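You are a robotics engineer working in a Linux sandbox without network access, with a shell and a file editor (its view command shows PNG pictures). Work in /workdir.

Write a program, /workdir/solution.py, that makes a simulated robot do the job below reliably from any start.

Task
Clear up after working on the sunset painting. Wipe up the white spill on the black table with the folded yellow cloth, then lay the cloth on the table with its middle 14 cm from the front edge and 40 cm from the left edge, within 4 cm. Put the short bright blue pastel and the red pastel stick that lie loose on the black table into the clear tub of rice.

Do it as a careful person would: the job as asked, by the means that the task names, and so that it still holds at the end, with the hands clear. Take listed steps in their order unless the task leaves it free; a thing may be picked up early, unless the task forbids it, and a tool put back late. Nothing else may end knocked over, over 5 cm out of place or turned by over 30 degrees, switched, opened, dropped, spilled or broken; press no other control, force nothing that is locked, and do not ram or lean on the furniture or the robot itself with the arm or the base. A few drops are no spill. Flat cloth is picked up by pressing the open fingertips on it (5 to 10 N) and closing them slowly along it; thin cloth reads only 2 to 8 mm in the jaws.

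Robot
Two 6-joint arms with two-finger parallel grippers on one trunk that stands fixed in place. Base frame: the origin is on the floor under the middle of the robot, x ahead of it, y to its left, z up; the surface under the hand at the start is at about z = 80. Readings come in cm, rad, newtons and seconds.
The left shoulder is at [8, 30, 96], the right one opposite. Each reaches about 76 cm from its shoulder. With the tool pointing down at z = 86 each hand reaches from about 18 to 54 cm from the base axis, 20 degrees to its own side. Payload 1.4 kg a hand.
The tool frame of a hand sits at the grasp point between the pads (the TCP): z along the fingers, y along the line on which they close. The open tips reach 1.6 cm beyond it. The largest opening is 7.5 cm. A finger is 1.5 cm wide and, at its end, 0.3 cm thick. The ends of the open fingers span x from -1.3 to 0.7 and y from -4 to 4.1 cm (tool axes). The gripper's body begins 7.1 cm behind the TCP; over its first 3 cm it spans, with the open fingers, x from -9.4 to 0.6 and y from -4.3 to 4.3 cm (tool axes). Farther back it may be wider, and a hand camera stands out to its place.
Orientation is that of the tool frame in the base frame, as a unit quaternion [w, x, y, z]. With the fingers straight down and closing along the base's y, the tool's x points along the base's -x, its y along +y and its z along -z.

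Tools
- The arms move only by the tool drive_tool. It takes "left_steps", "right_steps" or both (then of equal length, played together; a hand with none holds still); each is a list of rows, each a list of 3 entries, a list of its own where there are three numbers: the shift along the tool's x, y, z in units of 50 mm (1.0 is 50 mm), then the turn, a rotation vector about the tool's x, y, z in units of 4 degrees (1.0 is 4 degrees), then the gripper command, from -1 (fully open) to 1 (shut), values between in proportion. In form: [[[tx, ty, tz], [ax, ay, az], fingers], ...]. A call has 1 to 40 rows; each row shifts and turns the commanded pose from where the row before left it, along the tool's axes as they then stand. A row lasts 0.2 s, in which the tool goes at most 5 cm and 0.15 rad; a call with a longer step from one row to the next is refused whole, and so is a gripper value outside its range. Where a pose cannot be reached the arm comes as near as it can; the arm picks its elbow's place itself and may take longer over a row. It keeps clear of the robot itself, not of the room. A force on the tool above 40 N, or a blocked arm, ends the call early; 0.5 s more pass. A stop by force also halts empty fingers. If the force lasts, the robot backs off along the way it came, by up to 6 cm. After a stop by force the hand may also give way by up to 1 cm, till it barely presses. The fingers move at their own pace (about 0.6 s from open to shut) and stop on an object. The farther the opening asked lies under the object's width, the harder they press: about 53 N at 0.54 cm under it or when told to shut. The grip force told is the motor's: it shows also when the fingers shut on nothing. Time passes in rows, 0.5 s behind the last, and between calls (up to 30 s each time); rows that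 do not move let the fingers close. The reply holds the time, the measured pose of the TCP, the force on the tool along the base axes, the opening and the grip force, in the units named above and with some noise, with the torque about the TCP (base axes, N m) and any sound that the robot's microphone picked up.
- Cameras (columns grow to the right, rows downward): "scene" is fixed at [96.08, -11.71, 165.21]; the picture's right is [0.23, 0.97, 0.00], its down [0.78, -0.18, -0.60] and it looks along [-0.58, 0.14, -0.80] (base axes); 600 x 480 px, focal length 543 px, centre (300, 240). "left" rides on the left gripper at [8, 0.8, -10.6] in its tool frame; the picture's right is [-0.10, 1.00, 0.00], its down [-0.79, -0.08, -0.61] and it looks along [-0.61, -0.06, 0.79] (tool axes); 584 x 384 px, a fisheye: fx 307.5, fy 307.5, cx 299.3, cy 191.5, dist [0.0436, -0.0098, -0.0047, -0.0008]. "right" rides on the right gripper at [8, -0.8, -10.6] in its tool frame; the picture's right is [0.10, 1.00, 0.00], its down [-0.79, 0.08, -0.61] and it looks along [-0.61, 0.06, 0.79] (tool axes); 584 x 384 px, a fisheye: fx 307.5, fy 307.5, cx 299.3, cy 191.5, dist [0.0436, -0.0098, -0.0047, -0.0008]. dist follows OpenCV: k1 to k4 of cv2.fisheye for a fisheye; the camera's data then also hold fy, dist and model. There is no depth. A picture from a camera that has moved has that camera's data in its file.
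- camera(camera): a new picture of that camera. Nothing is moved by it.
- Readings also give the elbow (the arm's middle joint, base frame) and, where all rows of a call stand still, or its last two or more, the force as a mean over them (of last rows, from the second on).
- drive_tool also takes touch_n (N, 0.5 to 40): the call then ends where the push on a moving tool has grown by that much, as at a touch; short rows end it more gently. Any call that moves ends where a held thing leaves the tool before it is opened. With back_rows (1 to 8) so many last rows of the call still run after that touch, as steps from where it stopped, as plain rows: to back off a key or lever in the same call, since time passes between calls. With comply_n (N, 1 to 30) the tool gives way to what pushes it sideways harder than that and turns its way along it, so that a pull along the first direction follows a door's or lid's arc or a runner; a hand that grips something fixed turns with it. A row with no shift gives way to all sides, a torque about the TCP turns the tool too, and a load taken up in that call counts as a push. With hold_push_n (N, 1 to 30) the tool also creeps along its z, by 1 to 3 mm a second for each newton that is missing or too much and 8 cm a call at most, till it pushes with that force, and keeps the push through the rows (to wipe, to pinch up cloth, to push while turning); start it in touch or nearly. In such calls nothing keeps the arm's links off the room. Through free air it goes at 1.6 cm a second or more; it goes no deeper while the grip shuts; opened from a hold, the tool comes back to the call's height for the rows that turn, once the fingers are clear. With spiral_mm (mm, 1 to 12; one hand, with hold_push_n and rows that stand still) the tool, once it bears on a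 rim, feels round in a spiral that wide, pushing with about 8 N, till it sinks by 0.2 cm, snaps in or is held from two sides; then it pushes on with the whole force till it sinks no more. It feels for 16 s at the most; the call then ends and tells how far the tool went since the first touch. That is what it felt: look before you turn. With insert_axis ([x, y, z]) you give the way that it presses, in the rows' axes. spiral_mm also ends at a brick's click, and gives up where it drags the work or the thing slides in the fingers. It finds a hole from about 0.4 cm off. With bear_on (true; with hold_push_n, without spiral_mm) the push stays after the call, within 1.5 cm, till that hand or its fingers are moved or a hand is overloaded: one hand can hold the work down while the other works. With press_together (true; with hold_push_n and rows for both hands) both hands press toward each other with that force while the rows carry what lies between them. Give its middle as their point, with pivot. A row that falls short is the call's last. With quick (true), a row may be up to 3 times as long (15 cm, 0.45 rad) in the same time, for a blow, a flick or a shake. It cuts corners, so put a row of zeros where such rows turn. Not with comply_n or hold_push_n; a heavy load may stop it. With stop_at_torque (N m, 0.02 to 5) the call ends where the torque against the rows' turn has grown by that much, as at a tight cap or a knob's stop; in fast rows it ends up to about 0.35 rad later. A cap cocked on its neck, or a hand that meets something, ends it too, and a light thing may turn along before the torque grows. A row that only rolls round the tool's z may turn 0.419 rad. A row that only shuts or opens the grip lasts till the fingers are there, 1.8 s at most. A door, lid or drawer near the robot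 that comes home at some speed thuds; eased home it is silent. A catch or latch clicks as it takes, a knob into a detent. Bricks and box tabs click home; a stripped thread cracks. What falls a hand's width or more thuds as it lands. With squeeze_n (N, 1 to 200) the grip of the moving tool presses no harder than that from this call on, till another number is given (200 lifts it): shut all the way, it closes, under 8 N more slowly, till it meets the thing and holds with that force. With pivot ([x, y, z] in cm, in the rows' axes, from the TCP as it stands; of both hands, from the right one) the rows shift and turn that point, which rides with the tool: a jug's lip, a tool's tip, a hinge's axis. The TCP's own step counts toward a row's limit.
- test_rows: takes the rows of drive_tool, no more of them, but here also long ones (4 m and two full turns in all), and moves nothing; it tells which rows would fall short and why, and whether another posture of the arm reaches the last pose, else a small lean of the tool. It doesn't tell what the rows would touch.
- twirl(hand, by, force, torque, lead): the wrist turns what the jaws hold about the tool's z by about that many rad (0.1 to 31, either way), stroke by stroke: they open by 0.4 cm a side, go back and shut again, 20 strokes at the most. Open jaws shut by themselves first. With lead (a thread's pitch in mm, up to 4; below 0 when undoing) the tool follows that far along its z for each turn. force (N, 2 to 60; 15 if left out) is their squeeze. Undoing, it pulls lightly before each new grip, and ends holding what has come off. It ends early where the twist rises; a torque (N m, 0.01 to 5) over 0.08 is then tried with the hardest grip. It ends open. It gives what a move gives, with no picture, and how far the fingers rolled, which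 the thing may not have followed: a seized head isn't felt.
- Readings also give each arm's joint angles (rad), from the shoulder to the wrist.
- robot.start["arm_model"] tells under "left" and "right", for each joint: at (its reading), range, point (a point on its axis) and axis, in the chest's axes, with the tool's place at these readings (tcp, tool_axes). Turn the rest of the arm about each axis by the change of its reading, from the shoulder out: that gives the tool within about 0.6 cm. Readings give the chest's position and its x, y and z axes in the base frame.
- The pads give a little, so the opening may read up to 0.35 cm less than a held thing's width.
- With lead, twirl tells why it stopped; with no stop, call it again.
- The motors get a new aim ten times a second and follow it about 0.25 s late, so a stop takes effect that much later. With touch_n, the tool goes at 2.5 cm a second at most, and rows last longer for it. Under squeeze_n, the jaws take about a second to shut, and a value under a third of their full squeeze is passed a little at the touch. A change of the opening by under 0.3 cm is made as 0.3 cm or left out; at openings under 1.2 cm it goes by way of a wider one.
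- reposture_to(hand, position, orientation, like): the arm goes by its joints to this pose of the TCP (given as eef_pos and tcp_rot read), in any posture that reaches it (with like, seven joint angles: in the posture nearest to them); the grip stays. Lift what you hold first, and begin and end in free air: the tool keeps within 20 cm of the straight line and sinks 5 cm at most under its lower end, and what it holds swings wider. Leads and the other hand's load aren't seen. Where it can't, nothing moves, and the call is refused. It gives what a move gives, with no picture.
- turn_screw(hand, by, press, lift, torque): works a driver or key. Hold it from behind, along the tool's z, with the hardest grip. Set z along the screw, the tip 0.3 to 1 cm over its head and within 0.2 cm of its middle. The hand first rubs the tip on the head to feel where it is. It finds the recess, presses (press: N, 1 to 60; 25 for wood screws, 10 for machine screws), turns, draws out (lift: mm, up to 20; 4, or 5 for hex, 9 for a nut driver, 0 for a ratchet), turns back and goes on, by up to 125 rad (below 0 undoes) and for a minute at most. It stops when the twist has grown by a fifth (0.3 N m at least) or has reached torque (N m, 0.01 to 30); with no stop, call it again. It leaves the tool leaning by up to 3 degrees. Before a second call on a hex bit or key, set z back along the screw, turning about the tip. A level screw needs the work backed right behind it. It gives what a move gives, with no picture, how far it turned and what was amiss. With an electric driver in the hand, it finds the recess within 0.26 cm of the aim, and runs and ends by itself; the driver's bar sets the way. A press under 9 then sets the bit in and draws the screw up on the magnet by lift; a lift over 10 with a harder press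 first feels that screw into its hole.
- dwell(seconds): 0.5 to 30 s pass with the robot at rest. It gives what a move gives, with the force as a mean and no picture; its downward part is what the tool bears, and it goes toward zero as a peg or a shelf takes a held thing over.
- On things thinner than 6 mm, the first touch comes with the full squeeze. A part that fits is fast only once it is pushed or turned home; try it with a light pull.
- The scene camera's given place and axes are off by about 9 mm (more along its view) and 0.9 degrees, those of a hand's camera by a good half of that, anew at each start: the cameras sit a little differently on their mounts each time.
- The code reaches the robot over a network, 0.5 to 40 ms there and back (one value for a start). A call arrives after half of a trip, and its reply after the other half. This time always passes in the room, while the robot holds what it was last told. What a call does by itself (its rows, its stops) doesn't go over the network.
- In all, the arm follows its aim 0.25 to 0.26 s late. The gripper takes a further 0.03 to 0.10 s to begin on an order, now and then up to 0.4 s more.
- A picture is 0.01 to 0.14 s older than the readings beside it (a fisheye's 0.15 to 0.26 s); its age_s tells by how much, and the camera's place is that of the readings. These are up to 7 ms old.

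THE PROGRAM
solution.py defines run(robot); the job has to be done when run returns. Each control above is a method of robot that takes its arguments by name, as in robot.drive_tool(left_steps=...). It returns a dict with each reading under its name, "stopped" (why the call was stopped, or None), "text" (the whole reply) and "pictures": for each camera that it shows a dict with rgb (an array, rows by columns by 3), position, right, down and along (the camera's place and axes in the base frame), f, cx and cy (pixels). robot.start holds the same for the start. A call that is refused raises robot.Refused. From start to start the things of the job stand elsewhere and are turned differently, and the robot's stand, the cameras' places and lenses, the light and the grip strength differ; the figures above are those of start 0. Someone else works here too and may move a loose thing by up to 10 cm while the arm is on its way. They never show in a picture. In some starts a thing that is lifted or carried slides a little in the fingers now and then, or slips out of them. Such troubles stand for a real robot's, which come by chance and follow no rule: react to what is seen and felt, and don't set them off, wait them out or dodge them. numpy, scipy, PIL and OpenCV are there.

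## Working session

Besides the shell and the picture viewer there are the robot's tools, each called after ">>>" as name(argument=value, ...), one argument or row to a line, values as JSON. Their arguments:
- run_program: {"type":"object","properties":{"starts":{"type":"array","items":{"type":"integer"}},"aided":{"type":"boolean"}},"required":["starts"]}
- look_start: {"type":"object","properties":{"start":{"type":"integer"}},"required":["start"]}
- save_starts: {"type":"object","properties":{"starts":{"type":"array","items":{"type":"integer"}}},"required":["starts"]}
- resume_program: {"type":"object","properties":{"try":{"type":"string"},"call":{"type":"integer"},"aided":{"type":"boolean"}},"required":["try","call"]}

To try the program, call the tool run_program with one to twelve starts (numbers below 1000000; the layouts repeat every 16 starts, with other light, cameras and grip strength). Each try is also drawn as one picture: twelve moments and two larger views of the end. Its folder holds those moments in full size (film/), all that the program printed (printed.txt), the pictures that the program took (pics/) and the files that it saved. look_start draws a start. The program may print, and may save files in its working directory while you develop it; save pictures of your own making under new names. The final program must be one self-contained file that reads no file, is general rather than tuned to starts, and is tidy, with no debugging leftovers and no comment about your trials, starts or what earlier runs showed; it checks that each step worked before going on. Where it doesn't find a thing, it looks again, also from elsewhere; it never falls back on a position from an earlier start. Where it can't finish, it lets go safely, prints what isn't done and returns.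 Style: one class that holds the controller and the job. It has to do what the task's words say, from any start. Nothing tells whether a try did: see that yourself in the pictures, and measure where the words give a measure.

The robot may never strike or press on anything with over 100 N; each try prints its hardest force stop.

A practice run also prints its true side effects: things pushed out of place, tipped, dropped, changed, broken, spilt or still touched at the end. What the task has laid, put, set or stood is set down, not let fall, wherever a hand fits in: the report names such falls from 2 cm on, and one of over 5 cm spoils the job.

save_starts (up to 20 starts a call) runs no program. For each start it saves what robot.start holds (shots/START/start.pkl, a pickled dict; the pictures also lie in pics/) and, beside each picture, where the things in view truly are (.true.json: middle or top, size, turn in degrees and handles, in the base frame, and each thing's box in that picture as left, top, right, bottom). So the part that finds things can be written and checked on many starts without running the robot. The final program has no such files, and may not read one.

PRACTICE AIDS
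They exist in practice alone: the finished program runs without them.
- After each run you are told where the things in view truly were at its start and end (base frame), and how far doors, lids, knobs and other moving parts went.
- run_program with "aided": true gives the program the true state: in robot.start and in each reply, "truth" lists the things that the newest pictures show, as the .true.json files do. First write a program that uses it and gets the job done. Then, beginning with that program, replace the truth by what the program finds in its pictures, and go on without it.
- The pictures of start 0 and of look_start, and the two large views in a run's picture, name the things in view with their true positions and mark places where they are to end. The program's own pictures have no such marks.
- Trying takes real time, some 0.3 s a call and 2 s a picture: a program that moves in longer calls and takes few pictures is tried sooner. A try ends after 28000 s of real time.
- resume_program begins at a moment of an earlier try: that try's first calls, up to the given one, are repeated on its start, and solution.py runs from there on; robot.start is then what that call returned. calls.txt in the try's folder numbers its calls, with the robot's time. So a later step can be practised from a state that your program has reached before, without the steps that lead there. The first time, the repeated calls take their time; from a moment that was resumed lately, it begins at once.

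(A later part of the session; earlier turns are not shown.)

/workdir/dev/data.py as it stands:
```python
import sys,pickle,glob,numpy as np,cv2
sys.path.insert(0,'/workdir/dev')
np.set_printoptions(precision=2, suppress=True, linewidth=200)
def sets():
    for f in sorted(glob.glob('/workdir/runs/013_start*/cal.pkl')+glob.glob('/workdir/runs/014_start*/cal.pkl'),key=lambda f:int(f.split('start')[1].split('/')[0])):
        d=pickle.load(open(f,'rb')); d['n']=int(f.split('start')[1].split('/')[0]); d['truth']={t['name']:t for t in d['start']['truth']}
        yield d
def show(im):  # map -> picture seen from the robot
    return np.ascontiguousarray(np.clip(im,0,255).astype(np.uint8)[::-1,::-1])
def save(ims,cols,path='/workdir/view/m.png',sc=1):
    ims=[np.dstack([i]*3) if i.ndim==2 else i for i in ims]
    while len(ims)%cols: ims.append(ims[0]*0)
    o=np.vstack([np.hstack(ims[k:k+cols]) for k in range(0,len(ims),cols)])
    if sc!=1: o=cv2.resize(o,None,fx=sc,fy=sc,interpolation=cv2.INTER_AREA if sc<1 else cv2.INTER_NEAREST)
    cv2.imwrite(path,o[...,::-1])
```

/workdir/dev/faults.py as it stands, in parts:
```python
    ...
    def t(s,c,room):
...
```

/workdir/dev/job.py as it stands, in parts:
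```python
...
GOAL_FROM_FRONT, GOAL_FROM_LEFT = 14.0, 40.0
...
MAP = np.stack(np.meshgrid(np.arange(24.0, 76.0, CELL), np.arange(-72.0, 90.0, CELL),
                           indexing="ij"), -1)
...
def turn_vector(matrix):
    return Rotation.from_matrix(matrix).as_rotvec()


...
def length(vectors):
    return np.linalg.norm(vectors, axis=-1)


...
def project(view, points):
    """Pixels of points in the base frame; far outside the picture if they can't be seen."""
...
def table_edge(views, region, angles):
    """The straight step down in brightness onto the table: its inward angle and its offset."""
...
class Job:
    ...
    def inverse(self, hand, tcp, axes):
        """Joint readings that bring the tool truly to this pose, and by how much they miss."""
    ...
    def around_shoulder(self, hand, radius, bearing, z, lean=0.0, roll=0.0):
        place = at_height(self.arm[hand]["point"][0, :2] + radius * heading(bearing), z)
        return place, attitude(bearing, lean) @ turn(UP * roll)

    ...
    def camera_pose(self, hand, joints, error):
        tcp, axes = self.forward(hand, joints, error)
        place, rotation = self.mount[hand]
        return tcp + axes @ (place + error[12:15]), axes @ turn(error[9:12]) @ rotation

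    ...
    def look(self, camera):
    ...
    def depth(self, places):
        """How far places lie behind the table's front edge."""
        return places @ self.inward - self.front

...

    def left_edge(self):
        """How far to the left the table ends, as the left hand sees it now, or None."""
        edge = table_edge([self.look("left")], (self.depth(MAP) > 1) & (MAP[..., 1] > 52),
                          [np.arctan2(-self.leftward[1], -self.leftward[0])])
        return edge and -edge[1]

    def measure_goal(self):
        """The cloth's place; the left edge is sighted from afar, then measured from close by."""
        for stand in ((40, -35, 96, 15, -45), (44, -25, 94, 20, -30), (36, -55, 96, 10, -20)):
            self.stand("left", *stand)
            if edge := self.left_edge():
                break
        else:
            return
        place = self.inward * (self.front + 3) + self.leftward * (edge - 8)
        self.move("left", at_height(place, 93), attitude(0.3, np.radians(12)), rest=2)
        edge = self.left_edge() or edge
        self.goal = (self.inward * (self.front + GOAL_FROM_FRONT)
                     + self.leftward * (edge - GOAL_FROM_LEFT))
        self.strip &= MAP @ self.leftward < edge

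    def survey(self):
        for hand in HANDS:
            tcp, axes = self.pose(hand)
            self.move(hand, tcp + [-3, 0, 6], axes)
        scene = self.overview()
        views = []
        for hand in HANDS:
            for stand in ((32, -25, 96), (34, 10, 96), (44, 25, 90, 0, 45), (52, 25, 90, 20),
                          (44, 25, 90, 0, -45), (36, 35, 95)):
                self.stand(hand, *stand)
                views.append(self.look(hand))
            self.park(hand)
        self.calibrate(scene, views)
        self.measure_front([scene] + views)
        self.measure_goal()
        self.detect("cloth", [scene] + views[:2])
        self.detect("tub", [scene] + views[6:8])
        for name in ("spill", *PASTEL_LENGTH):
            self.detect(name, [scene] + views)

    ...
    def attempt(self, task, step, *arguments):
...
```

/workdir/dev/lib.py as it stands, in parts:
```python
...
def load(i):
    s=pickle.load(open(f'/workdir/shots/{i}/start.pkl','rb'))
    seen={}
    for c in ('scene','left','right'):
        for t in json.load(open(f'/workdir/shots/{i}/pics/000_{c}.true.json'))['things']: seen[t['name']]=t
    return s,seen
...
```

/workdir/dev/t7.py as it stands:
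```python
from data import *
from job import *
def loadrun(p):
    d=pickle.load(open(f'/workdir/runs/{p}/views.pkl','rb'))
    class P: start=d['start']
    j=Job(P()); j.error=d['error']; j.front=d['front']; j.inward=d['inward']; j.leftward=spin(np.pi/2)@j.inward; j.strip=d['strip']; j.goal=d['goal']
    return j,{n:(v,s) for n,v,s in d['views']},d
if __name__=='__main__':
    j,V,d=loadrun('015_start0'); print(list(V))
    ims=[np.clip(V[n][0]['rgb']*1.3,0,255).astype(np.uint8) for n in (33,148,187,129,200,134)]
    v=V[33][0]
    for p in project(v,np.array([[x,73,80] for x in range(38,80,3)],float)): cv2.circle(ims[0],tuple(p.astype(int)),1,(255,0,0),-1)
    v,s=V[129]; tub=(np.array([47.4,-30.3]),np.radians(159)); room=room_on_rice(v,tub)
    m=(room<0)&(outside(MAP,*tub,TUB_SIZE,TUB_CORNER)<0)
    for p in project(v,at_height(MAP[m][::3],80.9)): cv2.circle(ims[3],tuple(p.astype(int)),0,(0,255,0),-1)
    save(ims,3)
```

```bash
cd /workdir; python - <<'E'
import glob,pickle,re
for r in sorted(glob.glob('runs/01[6789]_start*')):
    L=open(r+'/log.txt').read()
    d=pickle.load(open(r+'/views.pkl','rb')); T=[t for t in d['start']['truth'] if t['name']=='work table'][0]
    top=T.get('top') or T.get('centre')
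    e=[None if x=='None' else round(float(x)-top[1]-68.4,1) for x in re.findall(r'left_edge (\S+)',L)]
    print(r[5:].replace('_start',':'),e,(d['goal']-[top[0]-29.5,top[1]+28.4]).round(1),end=' | ')
E
cd dev; cat > t11.py <<'E'
from t7 import *
ims=[]
for p,y in (('019_start12',73),('019_start15',73)):
    j,V,d=loadrun(p); print([n for n in V if 28<n<40], j.error['left'].round(3))
    for n in (33,35):
        v=V[n][0]; im=np.clip(v['rgb']*1.3,0,255).astype(np.uint8)
        for q in project(v,np.array([[x,y,80] for x in range(38,80,2)],float)): cv2.circle(im,tuple(q.astype(int)),1,(255,0,0),-1)
        for q in project(v,np.array([[38,yy,80] for yy in range(50,73,2)],float)): cv2.circle(im,tuple(q.astype(int)),1,(0,255,0),-1)
        ims.append(im[:300])
save(ims,2)
E
python t11.py
```

```text
016:1 [0.7, 0.9] [0.4 0.4] | 016:2 [1.4, 1.2] [0.3 0.8] | 016:3 [1.1, 0.6] [-0.5  0.6] | 016:5 [1.1, 1.0] [0.4 0.5] | 016:6 [1.1, 0.8] [0.3 0.3] | 016:9 [0.7, 0.7] [0.1 0.7] | 017:1 [0.6, 0.6] [0.4 0.1] | 017:10 [0.5, 0.2] [0.4 0.2] | 017:11 [0.8, 1.0] [0.1 1. ] | 017:13 [0.7, 0.7] [0.  0.7] | 017:14 [1.3, 0.7] [-0.6  0.7] | 017:3 [0.5, 0.6] [-0.5  0.6] | 017:4 [1.0, 0.1] [0.2 0.1] | 017:6 [0.8, 0.6] [0.3 0.2] | 017:7 [1.2, 1.1] [0.3 0.6] | 017:8 [0.8, 0.8] [0.2 0.3] | 018:12 [0.3, 0.8] [-0.4  1.2] | 018:15 [1.9, -1.2] [ 0.3 -1.7] | 018:16 [1.1, 2.2] [-0.   2.2] | 018:18 [1.0, 0.9] [0.1 0.9] | 018:21 [0.6, -0.2] [-1.   0.3] | 018:25 [0.9, 1.0] [0.1 1. ] | 018:38 [1.7, 1.6] [0.7 0.6] | 018:41 [1.0, 0.6] [0.2 0.6] | 018:55 [0.9, 0.7] [0.1 0.7] | 018:67 [1.3, 1.3] [0.5 0.5] | 018:77 [0.6, 0.3] [-0.7  0.7] | 018:94 [1.0, 0.8] [-0.6  0.8] | 019:1 [0.9, 0.7] [0.4 0.3] | 019:10 [0.5, 0.1] [0.4 0.1] | 019:12 [0.8, 3.5] [-0.4  3.9] | 019:15 [1.5, -1.1] [ 0.3 -1.5] | 019:3 [1.6, 1.1] [0.3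 0.7] | 019:6 [0.9, 0.9] [0.3 0.5] | 019:8 [0.5, 0.5] [0.2 0. ] | [30, 33, 35, 37, 39] [-0.01  0.01  0.01  0.03 -0.01 -0.03  0.43  0.19  0.25  0.   -0.01  0.    0.17 -0.19  0.03]
[30, 33, 35, 37, 39] [ 0.01  0.01 -0.04 -0.01  0.04 -0.   -1.24  0.21 -0.22  0.   -0.    0.    0.67 -0.01 -0.79]
```

View /workdir/view/m.png

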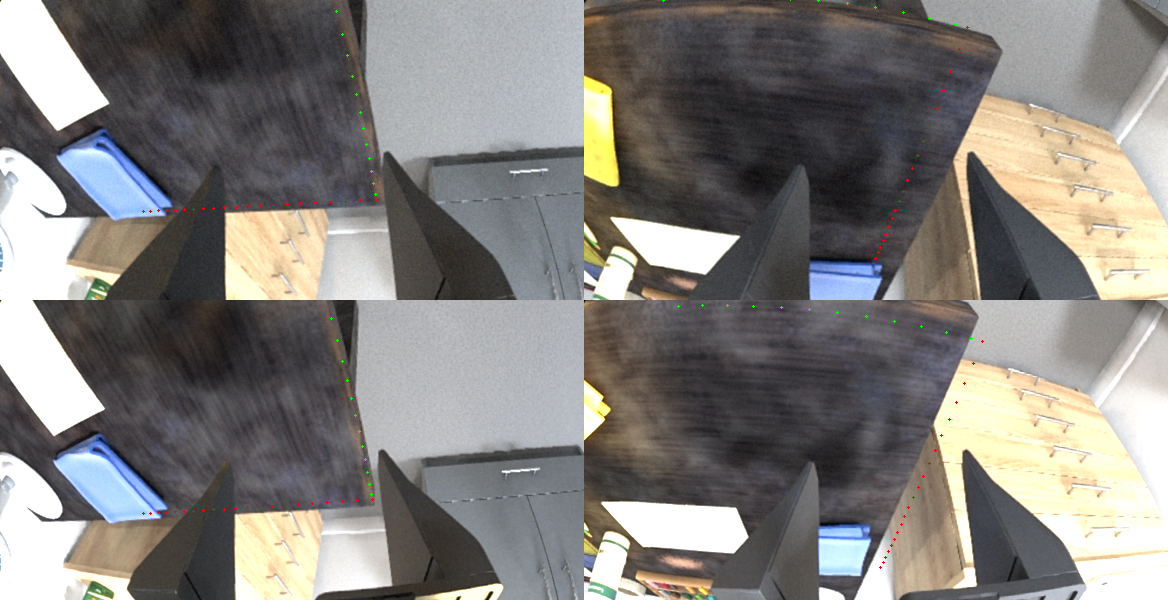

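```bash
cd /workdir/dev; cat > t11.py <<'E'
from t7 import *
for p in ('019_start12','018_start12','019_start15','018_start16','019_start1'):
    j,V,d=loadrun(p); out=[]
    for n,(v,s) in V.items():
        if v['camera']=='scene': continue
        pos,ax=j.camera_pose(v['camera'],v['joints'],np.zeros(15))
        out.append((n,round(float(length(pos-v['given'][0])),1),round(float(np.degrees(length(turn_vector(ax@v['given'][1].T)))),1)))
    print(p,[o for o in out if o[1]>0.6 or o[2]>0.8 or o[0] in(33,35)], V[35][0]['joints'].round(2),V[35][0].get('age_s'))
print(j.arm['left']['range'])
E
python t11.py; sed -n 31,37p ../runs/019_start12/calls.txt
```

```text
019_start12 [(33, 0.1, 0.1), (35, 0.1, 0.2)] [-0.79  1.03  0.41  1.41  1.49 -0.46] 0.253
018_start12 [(33, 0.1, 0.1), (35, 0.1, 0.1)] [-0.79  0.98  0.55  1.38  1.49 -0.46] 0.235
019_start15 [(33, 0.1, 0.2), (35, 0.0, 0.1)] [-0.77  1.06  0.44  1.45  1.45 -0.45] 0.222
018_start16 [(33, 0.1, 0.1), (35, 0.1, 0.0)] [-0.79  0.94  0.59  1.34  1.51 -0.51] 0.226
019_start1 [(33, 0.1, 0.1), (35, 0.0, 0.1)] [-0.83  0.78  0.92  1.25  1.49 -0.51] 0.193
[[-2.58  3.02]
 [-1.54  2.06]
 [ 0.03  3.05]
 [-1.54  1.54]
 [ 0.03  3.11]
 [-2.06  2.06]]
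31 38.1 s drive_tool
32 46.6 s drive_tool
33 46.6 s camera
34 49.6 s drive_tool
35 49.6 s camera
36 60.1 s drive_tool
37 60.1 s camera
```

```bash
cd /workdir/dev; python - <<'E'
s=open('job.py').read()
a=s.index("    def left_edge(self):"); b=s.index("    def survey(self):")
s=s[:a]+'''    def left_edge(self):
        """How far to the left the table ends, as the left hand sees it now, or None."""
        edge = table_edge([self.look("left")], (self.depth(MAP) > 1) & (MAP[..., 1] > 52),
                          [np.arctan2(-self.leftward[1], -self.leftward[0])])
        return edge and -edge[1]

    def measure_goal(self):
        """The cloth's place, from the front edge and three sightings of the left edge."""
        edges = []
        for stand in ((40, -35, 96, 15, -45), (44, -42, 95, 10, -45), (42, -48, 96, 10, -30),
                      (44, -25, 94, 20, -30), (36, -55, 96, 10, -20)):
            if len(edges) < 3:
                self.stand("left", *stand)
                edges += filter(None, [self.left_edge()])
        if edges:
            self.goal = (self.inward * (self.front + GOAL_FROM_FRONT)
                         + self.leftward * (np.median(edges) - GOAL_FROM_LEFT))
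            self.strip &= MAP @ self.leftward < np.median(edges)

'''+s[b:]
open('job.py','w').write(s)
E
cat > t13.py <<'E'
from t7 import *
j,V,d=loadrun('019_start12')
for stand in ((40, -35, 96, 15, -45), (44, -42, 95, 10, -45), (42, -48, 96, 10, -30),(44, -25, 94, 20, -30), (36, -55, 96, 10, -20)):
    b,l,r=np.radians([-stand[1],stand[3],stand[4]])
    tcp,ax=j.around_shoulder('left',stand[0],b,stand[2],l,r)
    q,m=j.inverse('left',tcp,ax)
    print(stand,tcp,round(m,2),q,j.camera_pose('left',q,j.error['left'])[0])
E
python t13.py
cat job.py trace.py > ../solution.py; cat >> ../solution.py <<'E'
def _only(s): s.attempt("the whole job", s.survey)
Job.run=_only
E
```

```text
(40, -35, 96, 15, -45) [38.75 52.94 96.  ] 0.0 [-0.68  0.34  1.48  1.    1.56  0.74] [ 34.65  43.66 104.68]
(44, -42, 95, 10, -45) [38.68 59.44 95.  ] 0.0 [-0.8   0.61  1.12  1.19  1.57  0.75] [ 36.33  50.26 104.41]
(42, -48, 96, 10, -30) [34.08 61.21 96.  ] 0.0 [-0.88  0.55  1.17  1.19  1.57  0.5 ] [ 30.64  52.18 105.21]
(44, -25, 94, 20, -30) [45.86 48.6  94.  ] 0.0 [-0.48  0.45  1.42  0.87  1.56  0.51] [ 37.83  41.01 101.5 ]
(36, -55, 96, 10, -20) [26.63 59.49 96.  ] 0.0 [-1.    0.31  1.52  1.09  1.57  0.34] [ 22.95  50.46 105.12]
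```

>>> run_program(
  starts=[12,15,16,21,38,3],
  aided=true,
)

```text
start 12: the program ran to its end; ended at 48 s after 37 calls; force stops 0; side effects: cloth was laid on the spill, not wiped over it; picture: runs/020_start12/film.png
truly, at the start (base frame, cm): folded cleaning cloth middle [49.4, 29.7, 81.0], turned -21.0 degrees; work table top [81.5, 4.6, 80.0], turned -90.0 degrees; cobalt pastel middle [41.4, -13.1, 80.6], turned 136.0 degrees; rice tub middle [47.8, -35.6, 82.6], turned -27.0 degrees; scarlet pastel middle [49.4, -11.8, 80.6], turned 128.0 degrees; pink pastel middle [44.2, -33.4, 80.9], turned -32.0 degrees; lavender pastel middle [42.0, -35.4, 80.8], turned -18.0 degrees; yellow pastel middle [43.8, -35.4, 80.9], turned -66.0 degrees; pale green pastel middle [42.2, -36.5, 80.9], turned -15.0 degrees; mauve pastel middle [46.9, -30.8, 80.9], turned -74.0 degrees; terracotta pastel middle [40.7, -37.5, 80.9], turned -17.0 degrees; peach pastel middle [48.6, -29.9, 80.9], turned -63.0 degrees; orange pastel middle [46.6, -36.4, 80.9], turned 175.0 degrees; red pastel middle [45.3, -38.1, 80.9], turned -43.0 degrees; tangerine pastel middle [49.5, -31.9, 80.8], turned -64.0 degrees; brown pastel middle [44.3, -39.3, 81.1], turned -45.0 degrees
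truly, at the end (base frame, cm): folded cleaning cloth middle [49.4, 29.7, 81.0], turned -21.0 degrees; work table top [81.5, 4.6, 80.0], turned -90.0 degrees; cobalt pastel middle [41.4, -13.1, 80.6], turned 136.0 degrees; rice tub middle [47.8, -35.6, 82.6], turned -27.0 degrees; scarlet pastel middle [49.4, -11.8, 80.6], turned 128.0 degrees; terracotta pastel middle [40.7, -37.5, 80.9], turned -17.0 degrees; lavender pastel middle [42.0, -35.4, 80.8], turned -18.0 degrees; pale green pastel middle [42.2, -36.5, 80.9], turned -15.0 degrees; yellow pastel middle [43.8, -35.4, 80.9], turned -66.0 degrees; brown pastel middle [44.3, -39.3, 81.1], turned -45.0 degrees; pink pastel middle [44.2, -33.4, 80.9], turned -32.0 degrees; red pastel middle [45.3, -38.1, 80.9], turned -43.0 degrees; orange pastel middle [46.6, -36.4, 80.9], turned 175.0 degrees; vermilion pastel middle [47.3, -38.5, 80.9], turned -46.0 degrees; mauve pastel middle [46.9, -30.8, 80.9], turned -74.0 degrees; peach pastel middle [48.6, -29.9, 80.9], turned -63.0 degrees

start 15: the program ran to its end; ended at 50 s after 37 calls; force stops 0; side effects: cloth was laid on the spill, not wiped over it; picture: runs/020_start15/film.png
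truly, at the start (base frame, cm): folded cleaning cloth middle [47.5, 29.1, 81.0], turned -145.0 degrees; work table top [81.5, 4.6, 80.0], turned -90.0 degrees; cobalt pastel middle [45.0, -7.3, 80.6], turned -37.0 degrees; rice tub middle [49.3, -37.0, 82.6], turned -110.0 degrees; scarlet pastel middle [56.6, -20.8, 80.6], turned -47.0 degrees; brown pastel middle [45.2, -34.0, 81.1], turned -127.0 degrees; terracotta pastel middle [46.5, -30.2, 80.9], turned -100.0 degrees; pale green pastel middle [47.7, -31.6, 80.9], turned -97.0 degrees; red pastel middle [46.5, -34.8, 80.9], turned -125.0 degrees; lavender pastel middle [48.8, -31.2, 80.8], turned -100.0 degrees; vermilion pastel middle [46.3, -36.9, 80.9], turned -129.0 degrees; yellow pastel middle [49.0, -33.0, 80.9], turned -148.0 degrees; orange pastel middle [48.4, -35.9, 80.9], turned 93.0 degrees; pink pastel middle [51.0, -33.2, 80.9], turned -115.0 degrees; violet pastel middle [47.2, -39.7, 80.8], turned -155.0 degrees; deep violet pastel middle [45.2, -41.6, 81.0], turned 140.0 degrees
truly, at the end (base frame, cm): folded cleaning cloth middle [47.5, 29.1, 81.0], turned -145.0 degrees; work table top [81.5, 4.6, 80.0], turned -90.0 degrees; cobalt pastel middle [45.0, -7.3, 80.6], turned -37.0 degrees; rice tub middle [49.3, -37.0, 82.6], turned -110.0 degrees; scarlet pastel middle [56.6, -20.8, 80.6], turned -47.0 degrees; black pastel middle [44.5, -43.9, 81.0], turned -160.0 degrees; deep violet pastel middle [45.2, -41.6, 81.0], turned 140.0 degrees; brown pastel middle [45.2, -34.0, 81.1], turned -127.0 degrees; vermilion pastel middle [46.3, -36.9, 80.9], turned -129.0 degrees; violet pastel middle [47.2, -39.7, 80.8], turned -155.0 degrees; aubergine pastel middle [47.5, -42.8, 80.9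], turned -158.0 degrees; terracotta pastel middle [46.5, -30.2, 80.9], turned -100.0 degrees; orange pastel middle [48.4, -35.9, 80.9], turned 93.0 degrees; navy pastel middle [49.0, -43.9, 80.9], turned -163.0 degrees; yellow pastel middle [49.0, -33.0, 80.9], turned -148.0 degrees; slate grey pastel middle [50.0, -39.4, 81.1], turned -102.0 degrees

start 16: the program ran to its end; ended at 48 s after 37 calls; force stops 0; side effects: cloth was laid on the spill, not wiped over it; picture: runs/020_start16/film.png
truly, at the start (base frame, cm): folded cleaning cloth middle [48.8, 29.3, 81.0], turned -176.0 degrees; work table top [81.5, 4.6, 80.0], turned -90.0 degrees; cobalt pastel middle [40.7, -12.4, 80.6], turned -100.0 degrees; rice tub middle [47.4, -30.0, 82.6], turned -21.0 degrees; scarlet pastel middle [53.5, -11.7, 80.6], turned 172.0 degrees; lavender pastel middle [41.6, -30.3, 80.8], turned -12.0 degrees; terracotta pastel middle [40.5, -32.6, 80.9], turned -12.0 degrees; pale green pastel middle [42.0, -31.4, 80.9], turned -9.0 degrees; yellow pastel middle [43.4, -30.2, 80.9], turned -60.0 degrees; pink pastel middle [43.6, -28.1, 80.9], turned -27.0 degrees; brown pastel middle [44.3, -34.0, 81.1], turned -39.0 degrees; red pastel middle [45.1, -32.7, 80.9], turned -37.0 degrees; orange pastel middle [46.3, -30.9, 80.9], turned -179.0 degrees; vermilion pastel middle [47.2, -33.0, 80.9], turned -41.0 degrees; mauve pastel middle [46.0, -25.3, 80.9], turned -68.0 degrees; slate grey pastel middle [49.8, -29.4, 81.1], turned -14.0 degrees
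truly, at the end (base frame, cm): folded cleaning cloth middle [48.8, 29.3, 81.0], turned -176.0 degrees; work table top [81.5, 4.6, 80.0], turned -90.0 degrees; cobalt pastel middle [40.7, -12.4, 80.6], turned -100.0 degrees; rice tub middle [47.4, -30.0, 82.6], turned -21.0 degrees; scarlet pastel middle [53.5, -11.7, 80.6], turned 172.0 degrees; terracotta pastel middle [40.5, -32.6, 80.9], turned -12.0 degrees; pale green pastel middle [42.0, -31.4, 80.9], turned -9.0 degrees; lavender pastel middle [41.6, -30.3, 80.8], turned -12.0 degrees; brown pastel middle [44.3, -34.0, 81.1], turned -39.0 degrees; yellow pastel middle [43.4, -30.2, 80.9], turned -60.0 degrees; red pastel middle [45.1, -32.7, 80.9], turned -37.0 degrees; pink pastel middle [43.6, -28.1, 80.9], turned -27.0 degrees; orange pastel middle [46.3, -30.9, 80.9], turned -179.0 degrees; vermilion pastel middle [47.2, -33.0, 80.9], turned -41.0 degrees; mauve pastel middle [46.0, -25.3, 80.9], turned -68.0 degrees; violet pastel middle [50.1, -32.2, 80.8], turned -67.0 degrees

start 21: the program ran to its end; ended at 48 s after 37 calls; force stops 0; side effects: cloth was laid on the spill, not wiped over it; picture: runs/020_start21/film.png
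truly, at the start (base frame, cm): folded cleaning cloth middle [48.1, 36.8, 81.0], turned 100.0 degrees; work table top [81.5, 9.6, 80.0], turned -90.0 degrees; cobalt pastel middle [49.2, -2.6, 80.6], turned 105.0 degrees; rice tub middle [46.9, -25.7, 82.6], turned -163.0 degrees; scarlet pastel middle [54.0, -11.3, 80.6], turned -23.0 degrees; navy pastel middle [41.2, -29.6, 80.9], turned 144.0 degrees; aubergine pastel middle [41.2, -27.7, 80.9], turned 149.0 degrees; black pastel middle [38.6, -26.0, 81.0], turned 147.0 degrees; indigo pastel middle [44.3, -30.8, 81.0], turned 147.0 degrees; deep violet pastel middle [40.7, -25.2, 81.0], turned 87.0 degrees; violet pastel middle [43.4, -25.6, 80.8], turned 152.0 degrees; slate grey pastel middle [45.4, -27.7, 81.1], turned -155.0 degrees; vermilion pastel middle [45.2, -23.2, 80.9], turned 178.0 degrees; tangerine pastel middle [48.3, -29.6, 80.8], turned 161.0 degrees; orange pastel middle [47.2, -24.3, 80.9], turned 40.0 degrees; peach pastel middle [50.3, -30.3, 80.9], turned 161.0 degrees
truly, at the end (base frame, cm): folded cleaning cloth middle [48.1, 36.8, 81.0], turned 100.0 degrees; work table top [81.5, 9.6, 80.0], turned -90.0 degrees; cobalt pastel middle [49.2, -2.6, 80.6], turned 105.0 degrees; rice tub middle [46.9, -25.7, 82.6], turned -163.0 degrees; scarlet pastel middle [54.0, -11.3, 80.6], turned -23.0 degrees; navy pastel middle [41.2, -29.6, 80.9], turned 144.0 degrees; black pastel middle [38.6, -26.0, 81.0], turned 147.0 degrees; aubergine pastel middle [41.2, -27.7, 80.9], turned 149.0 degrees; indigo pastel middle [44.3, -30.8, 81.0], turned 147.0 degrees; deep violet pastel middle [40.7, -25.2, 81.0], turned 87.0 degrees; violet pastel middle [43.4, -25.6, 80.8], turned 152.0 degrees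; slate grey pastel middle [45.4, -27.7, 81.1], turned -155.0 degrees; tangerine pastel middle [48.3, -29.6, 80.8], turned 161.0 degrees; vermilion pastel middle [45.2, -23.2, 80.9], turned 178.0 degrees; orange pastel middle [47.2, -24.3, 80.9], turned 40.0 degrees; peach pastel middle [50.3, -30.3, 80.9], turned 161.0 degrees

start 38: the program ran to its end; ended at 48 s after 37 calls; force stops 0; side effects: cloth was laid on the spill, not wiped over it; picture: runs/020_start38/film.png
truly, at the start (base frame, cm): folded cleaning cloth middle [48.5, 29.5, 81.0], turned -64.0 degrees; work table top [81.5, -0.4, 80.0], turned -90.0 degrees; cobalt pastel middle [39.5, -10.9, 80.6], turned -5.0 degrees; rice tub middle [52.6, -39.6, 82.6], turned 117.0 degrees; scarlet pastel middle [60.7, -24.2, 80.6], turned 172.0 degrees; navy pastel middle [47.8, -34.7, 80.9], turned 64.0 degrees; aubergine pastel middle [49.6, -34.3, 80.9], turned 68.0 degrees; indigo pastel middle [47.1, -37.9, 81.0], turned 67.0 degrees; black pastel middle [50.9, -31.4, 81.0], turned 67.0 degrees; deep violet pastel middle [52.0, -33.4, 81.0], turned 7.0 degrees; slate grey pastel middle [50.4, -38.5, 81.1], turned 125.0 degrees; violet pastel middle [52.1, -36.2, 80.8], turned 71.0 degrees; tangerine pastel middle [49.0, -41.6, 80.8], turned 81.0 degrees; peach pastel middle [48.7, -43.7, 80.9], turned 81.0 degrees; vermilion pastel middle [54.7, -37.5, 80.9], turned 98.0 degrees; orange pastel middle [54.0, -39.7, 80.9], turned -40.0 degrees
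truly, at the end (base frame, cm): folded cleaning cloth middle [48.5, 29.5, 81.0], turned -64.0 degrees; work table top [81.5, -0.4, 80.0], turned -90.0 degrees; cobalt pastel middle [39.5, -10.9, 80.6], turned -5.0 degrees; rice tub middle [52.6, -39.6, 82.6], turned 117.0 degrees; scarlet pastel middle [60.7, -24.2, 80.6], turned 172.0 degrees; indigo pastel middle [47.1, -37.9, 81.0], turned 67.0 degrees; navy pastel middle [47.8, -34.7, 80.9], turned 64.0 degrees; peach pastel middle [48.7, -43.7, 80.9], turned 81.0 degrees; aubergine pastel middle [49.6, -34.3, 80.9], turned 68.0 degrees; slate grey pastel middle [50.4, -38.5, 81.1], turned 125.0 degrees; mauve pastel middle [50.5, -44.0, 80.9], turned 70.0 degrees; black pastel middle [50.9, -31.4, 81.0], turned 67.0 degrees; violet pastel middle [52.1, -36.2, 80.8], turned 71.0 degrees; deep violet pastel middle [52.0, -33.4, 81.0], turned 7.0 degrees; orange pastel middle [54.0, -39.7, 80.9], turned -40.0 degrees; pink pastel middle [54.2, -43.5, 80.9], turned 112.0 degrees

start 3: the program ran to its end; ended at 49 s after 37 calls; force stops 0; side effects: cloth was laid on the spill, not wiped over it; picture: runs/020_start3/film.png
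truly, at the start (base frame, cm): folded cleaning cloth middle [44.6, 27.9, 81.0], turned -110.0 degrees; work table top [76.5, 9.6, 80.0], turned -90.0 degrees; cobalt pastel middle [49.3, -13.2, 80.6], turned 134.0 degrees; rice tub middle [48.6, -28.7, 82.6], turned -79.0 degrees; scarlet pastel middle [56.0, -10.5, 80.6], turned -100.0 degrees; brown pastel middle [43.5, -28.2, 81.1], turned -97.0 degrees; red pastel middle [45.1, -28.2, 80.9], turned -95.0 degrees; vermilion pastel middle [46.0, -30.1, 80.9], turned -99.0 degrees; terracotta pastel middle [42.8, -24.2, 80.9], turned -69.0 degrees; pale green pastel middle [44.5, -24.9, 80.9], turned -67.0 degrees; orange pastel middle [47.2, -28.2, 80.9], turned 123.0 degrees; yellow pastel middle [46.3, -25.4, 80.9], turned -118.0 degrees; lavender pastel middle [45.2, -23.9, 80.8], turned -70.0 degrees; violet pastel middle [48.1, -32.1, 80.8], turned -125.0 degrees; deep violet pastel middle [47.4, -34.8, 81.0], turned 171.0 degrees; pink pastel middle [48.2, -24.5, 80.9], turned -84.0 degrees
truly, at the end (base frame, cm): folded cleaning cloth middle [44.6, 27.9, 81.0], turned -110.0 degrees; work table top [76.5, 9.6, 80.0], turned -90.0 degrees; cobalt pastel middle [49.3, -13.2, 80.6], turned 134.0 degrees; rice tub middle [48.6, -28.7, 82.6], turned -79.0 degrees; scarlet pastel middle [56.0, -10.5, 80.6], turned -100.0 degrees; brown pastel middle [43.5, -28.2, 81.1], turned -97.0 degrees; deep violet pastel middle [47.4, -34.8, 81.0], turned 171.0 degrees; vermilion pastel middle [46.0, -30.1, 80.9], turned -99.0 degrees; black pastel middle [48.0, -37.0, 81.0], turned -129.0 degrees; red pastel middle [45.1, -28.2, 80.9], turned -95.0 degrees; terracotta pastel middle [42.8, -24.2, 80.9], turned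 -69.0 degrees; pale green pastel middle [44.5, -24.9, 80.9], turned -67.0 degrees; violet pastel middle [48.1, -32.1, 80.8], turned -125.0 degrees; orange pastel middle [47.2, -28.2, 80.9], turned 123.0 degrees; aubergine pastel middle [50.0, -34.6, 80.9], turned -128.0 degrees; yellow pastel middle [46.3, -25.4, 80.9], turned -118.0 degrees
```

```bash
cd /workdir; ls; ls runs | tail -30; wc dev/job.py; for d in runs/020_start*; do echo $d; grep -iE "left_edge|measure_goal|goal" $d/log.txt | cut -c1-200; done
```

```text
dev
pics
runs
shots
solution.py
start0
view
017_start4
017_start6
017_start7
017_start8
018_start12
018_start15
018_start16
018_start18
018_start21
018_start25
018_start38
018_start41
018_start55
018_start67
018_start77
018_start94
019_start1
019_start10
019_start12
019_start15
019_start3
019_start6
019_start8
020_start12
020_start15
020_start16
020_start21
020_start3
020_start38
x014_start0
 1070  5899 50873 dev/job.py
runs/020_start12
33 46s left_edge 73.76278880450914
35 47s left_edge 73.46278880450915
37 48s left_edge 73.46278880450915
37 48s measure_goal front 37.9 angle 0.5 goal [51.6 33.9]
runs/020_start15
33 47s left_edge 74.30892283164852
35 48s left_edge 74.45892283164852
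37 50s left_edge 74.30892283164852
37 50s measure_goal front 38.1 angle -0.5 goal [52.4 33.9]
runs/020_start16
33 46s left_edge 73.95000000000616
35 47s left_edge 74.10000000000615
37 48s left_edge 74.10000000000615
37 48s measure_goal front 38.1 angle 0.0 goal [52.1 34.1]
runs/020_start21
33 46s left_edge 78.95892283164852
35 47s left_edge 78.80892283164852
37 48s left_edge 78.95892283164852
37 48s measure_goal front 38.1 angle -0.5 goal [52.4 38.5]
runs/020_start3
33 47s left_edge 79.55892283164852
35 48s left_edge 60.808922831648516
37 49s left_edge 79.55892283164852
37 49s measure_goal front 33.0 angle -0.5 goal [47.3 39.1]
runs/020_start38
33 46s left_edge 68.90892283164852
35 47s left_edge 68.75892283164852
37 48s left_edge 68.60892283164853
37 48s measure_goal front 38.2 angle -0.5 goal [52.5 28.3]
```

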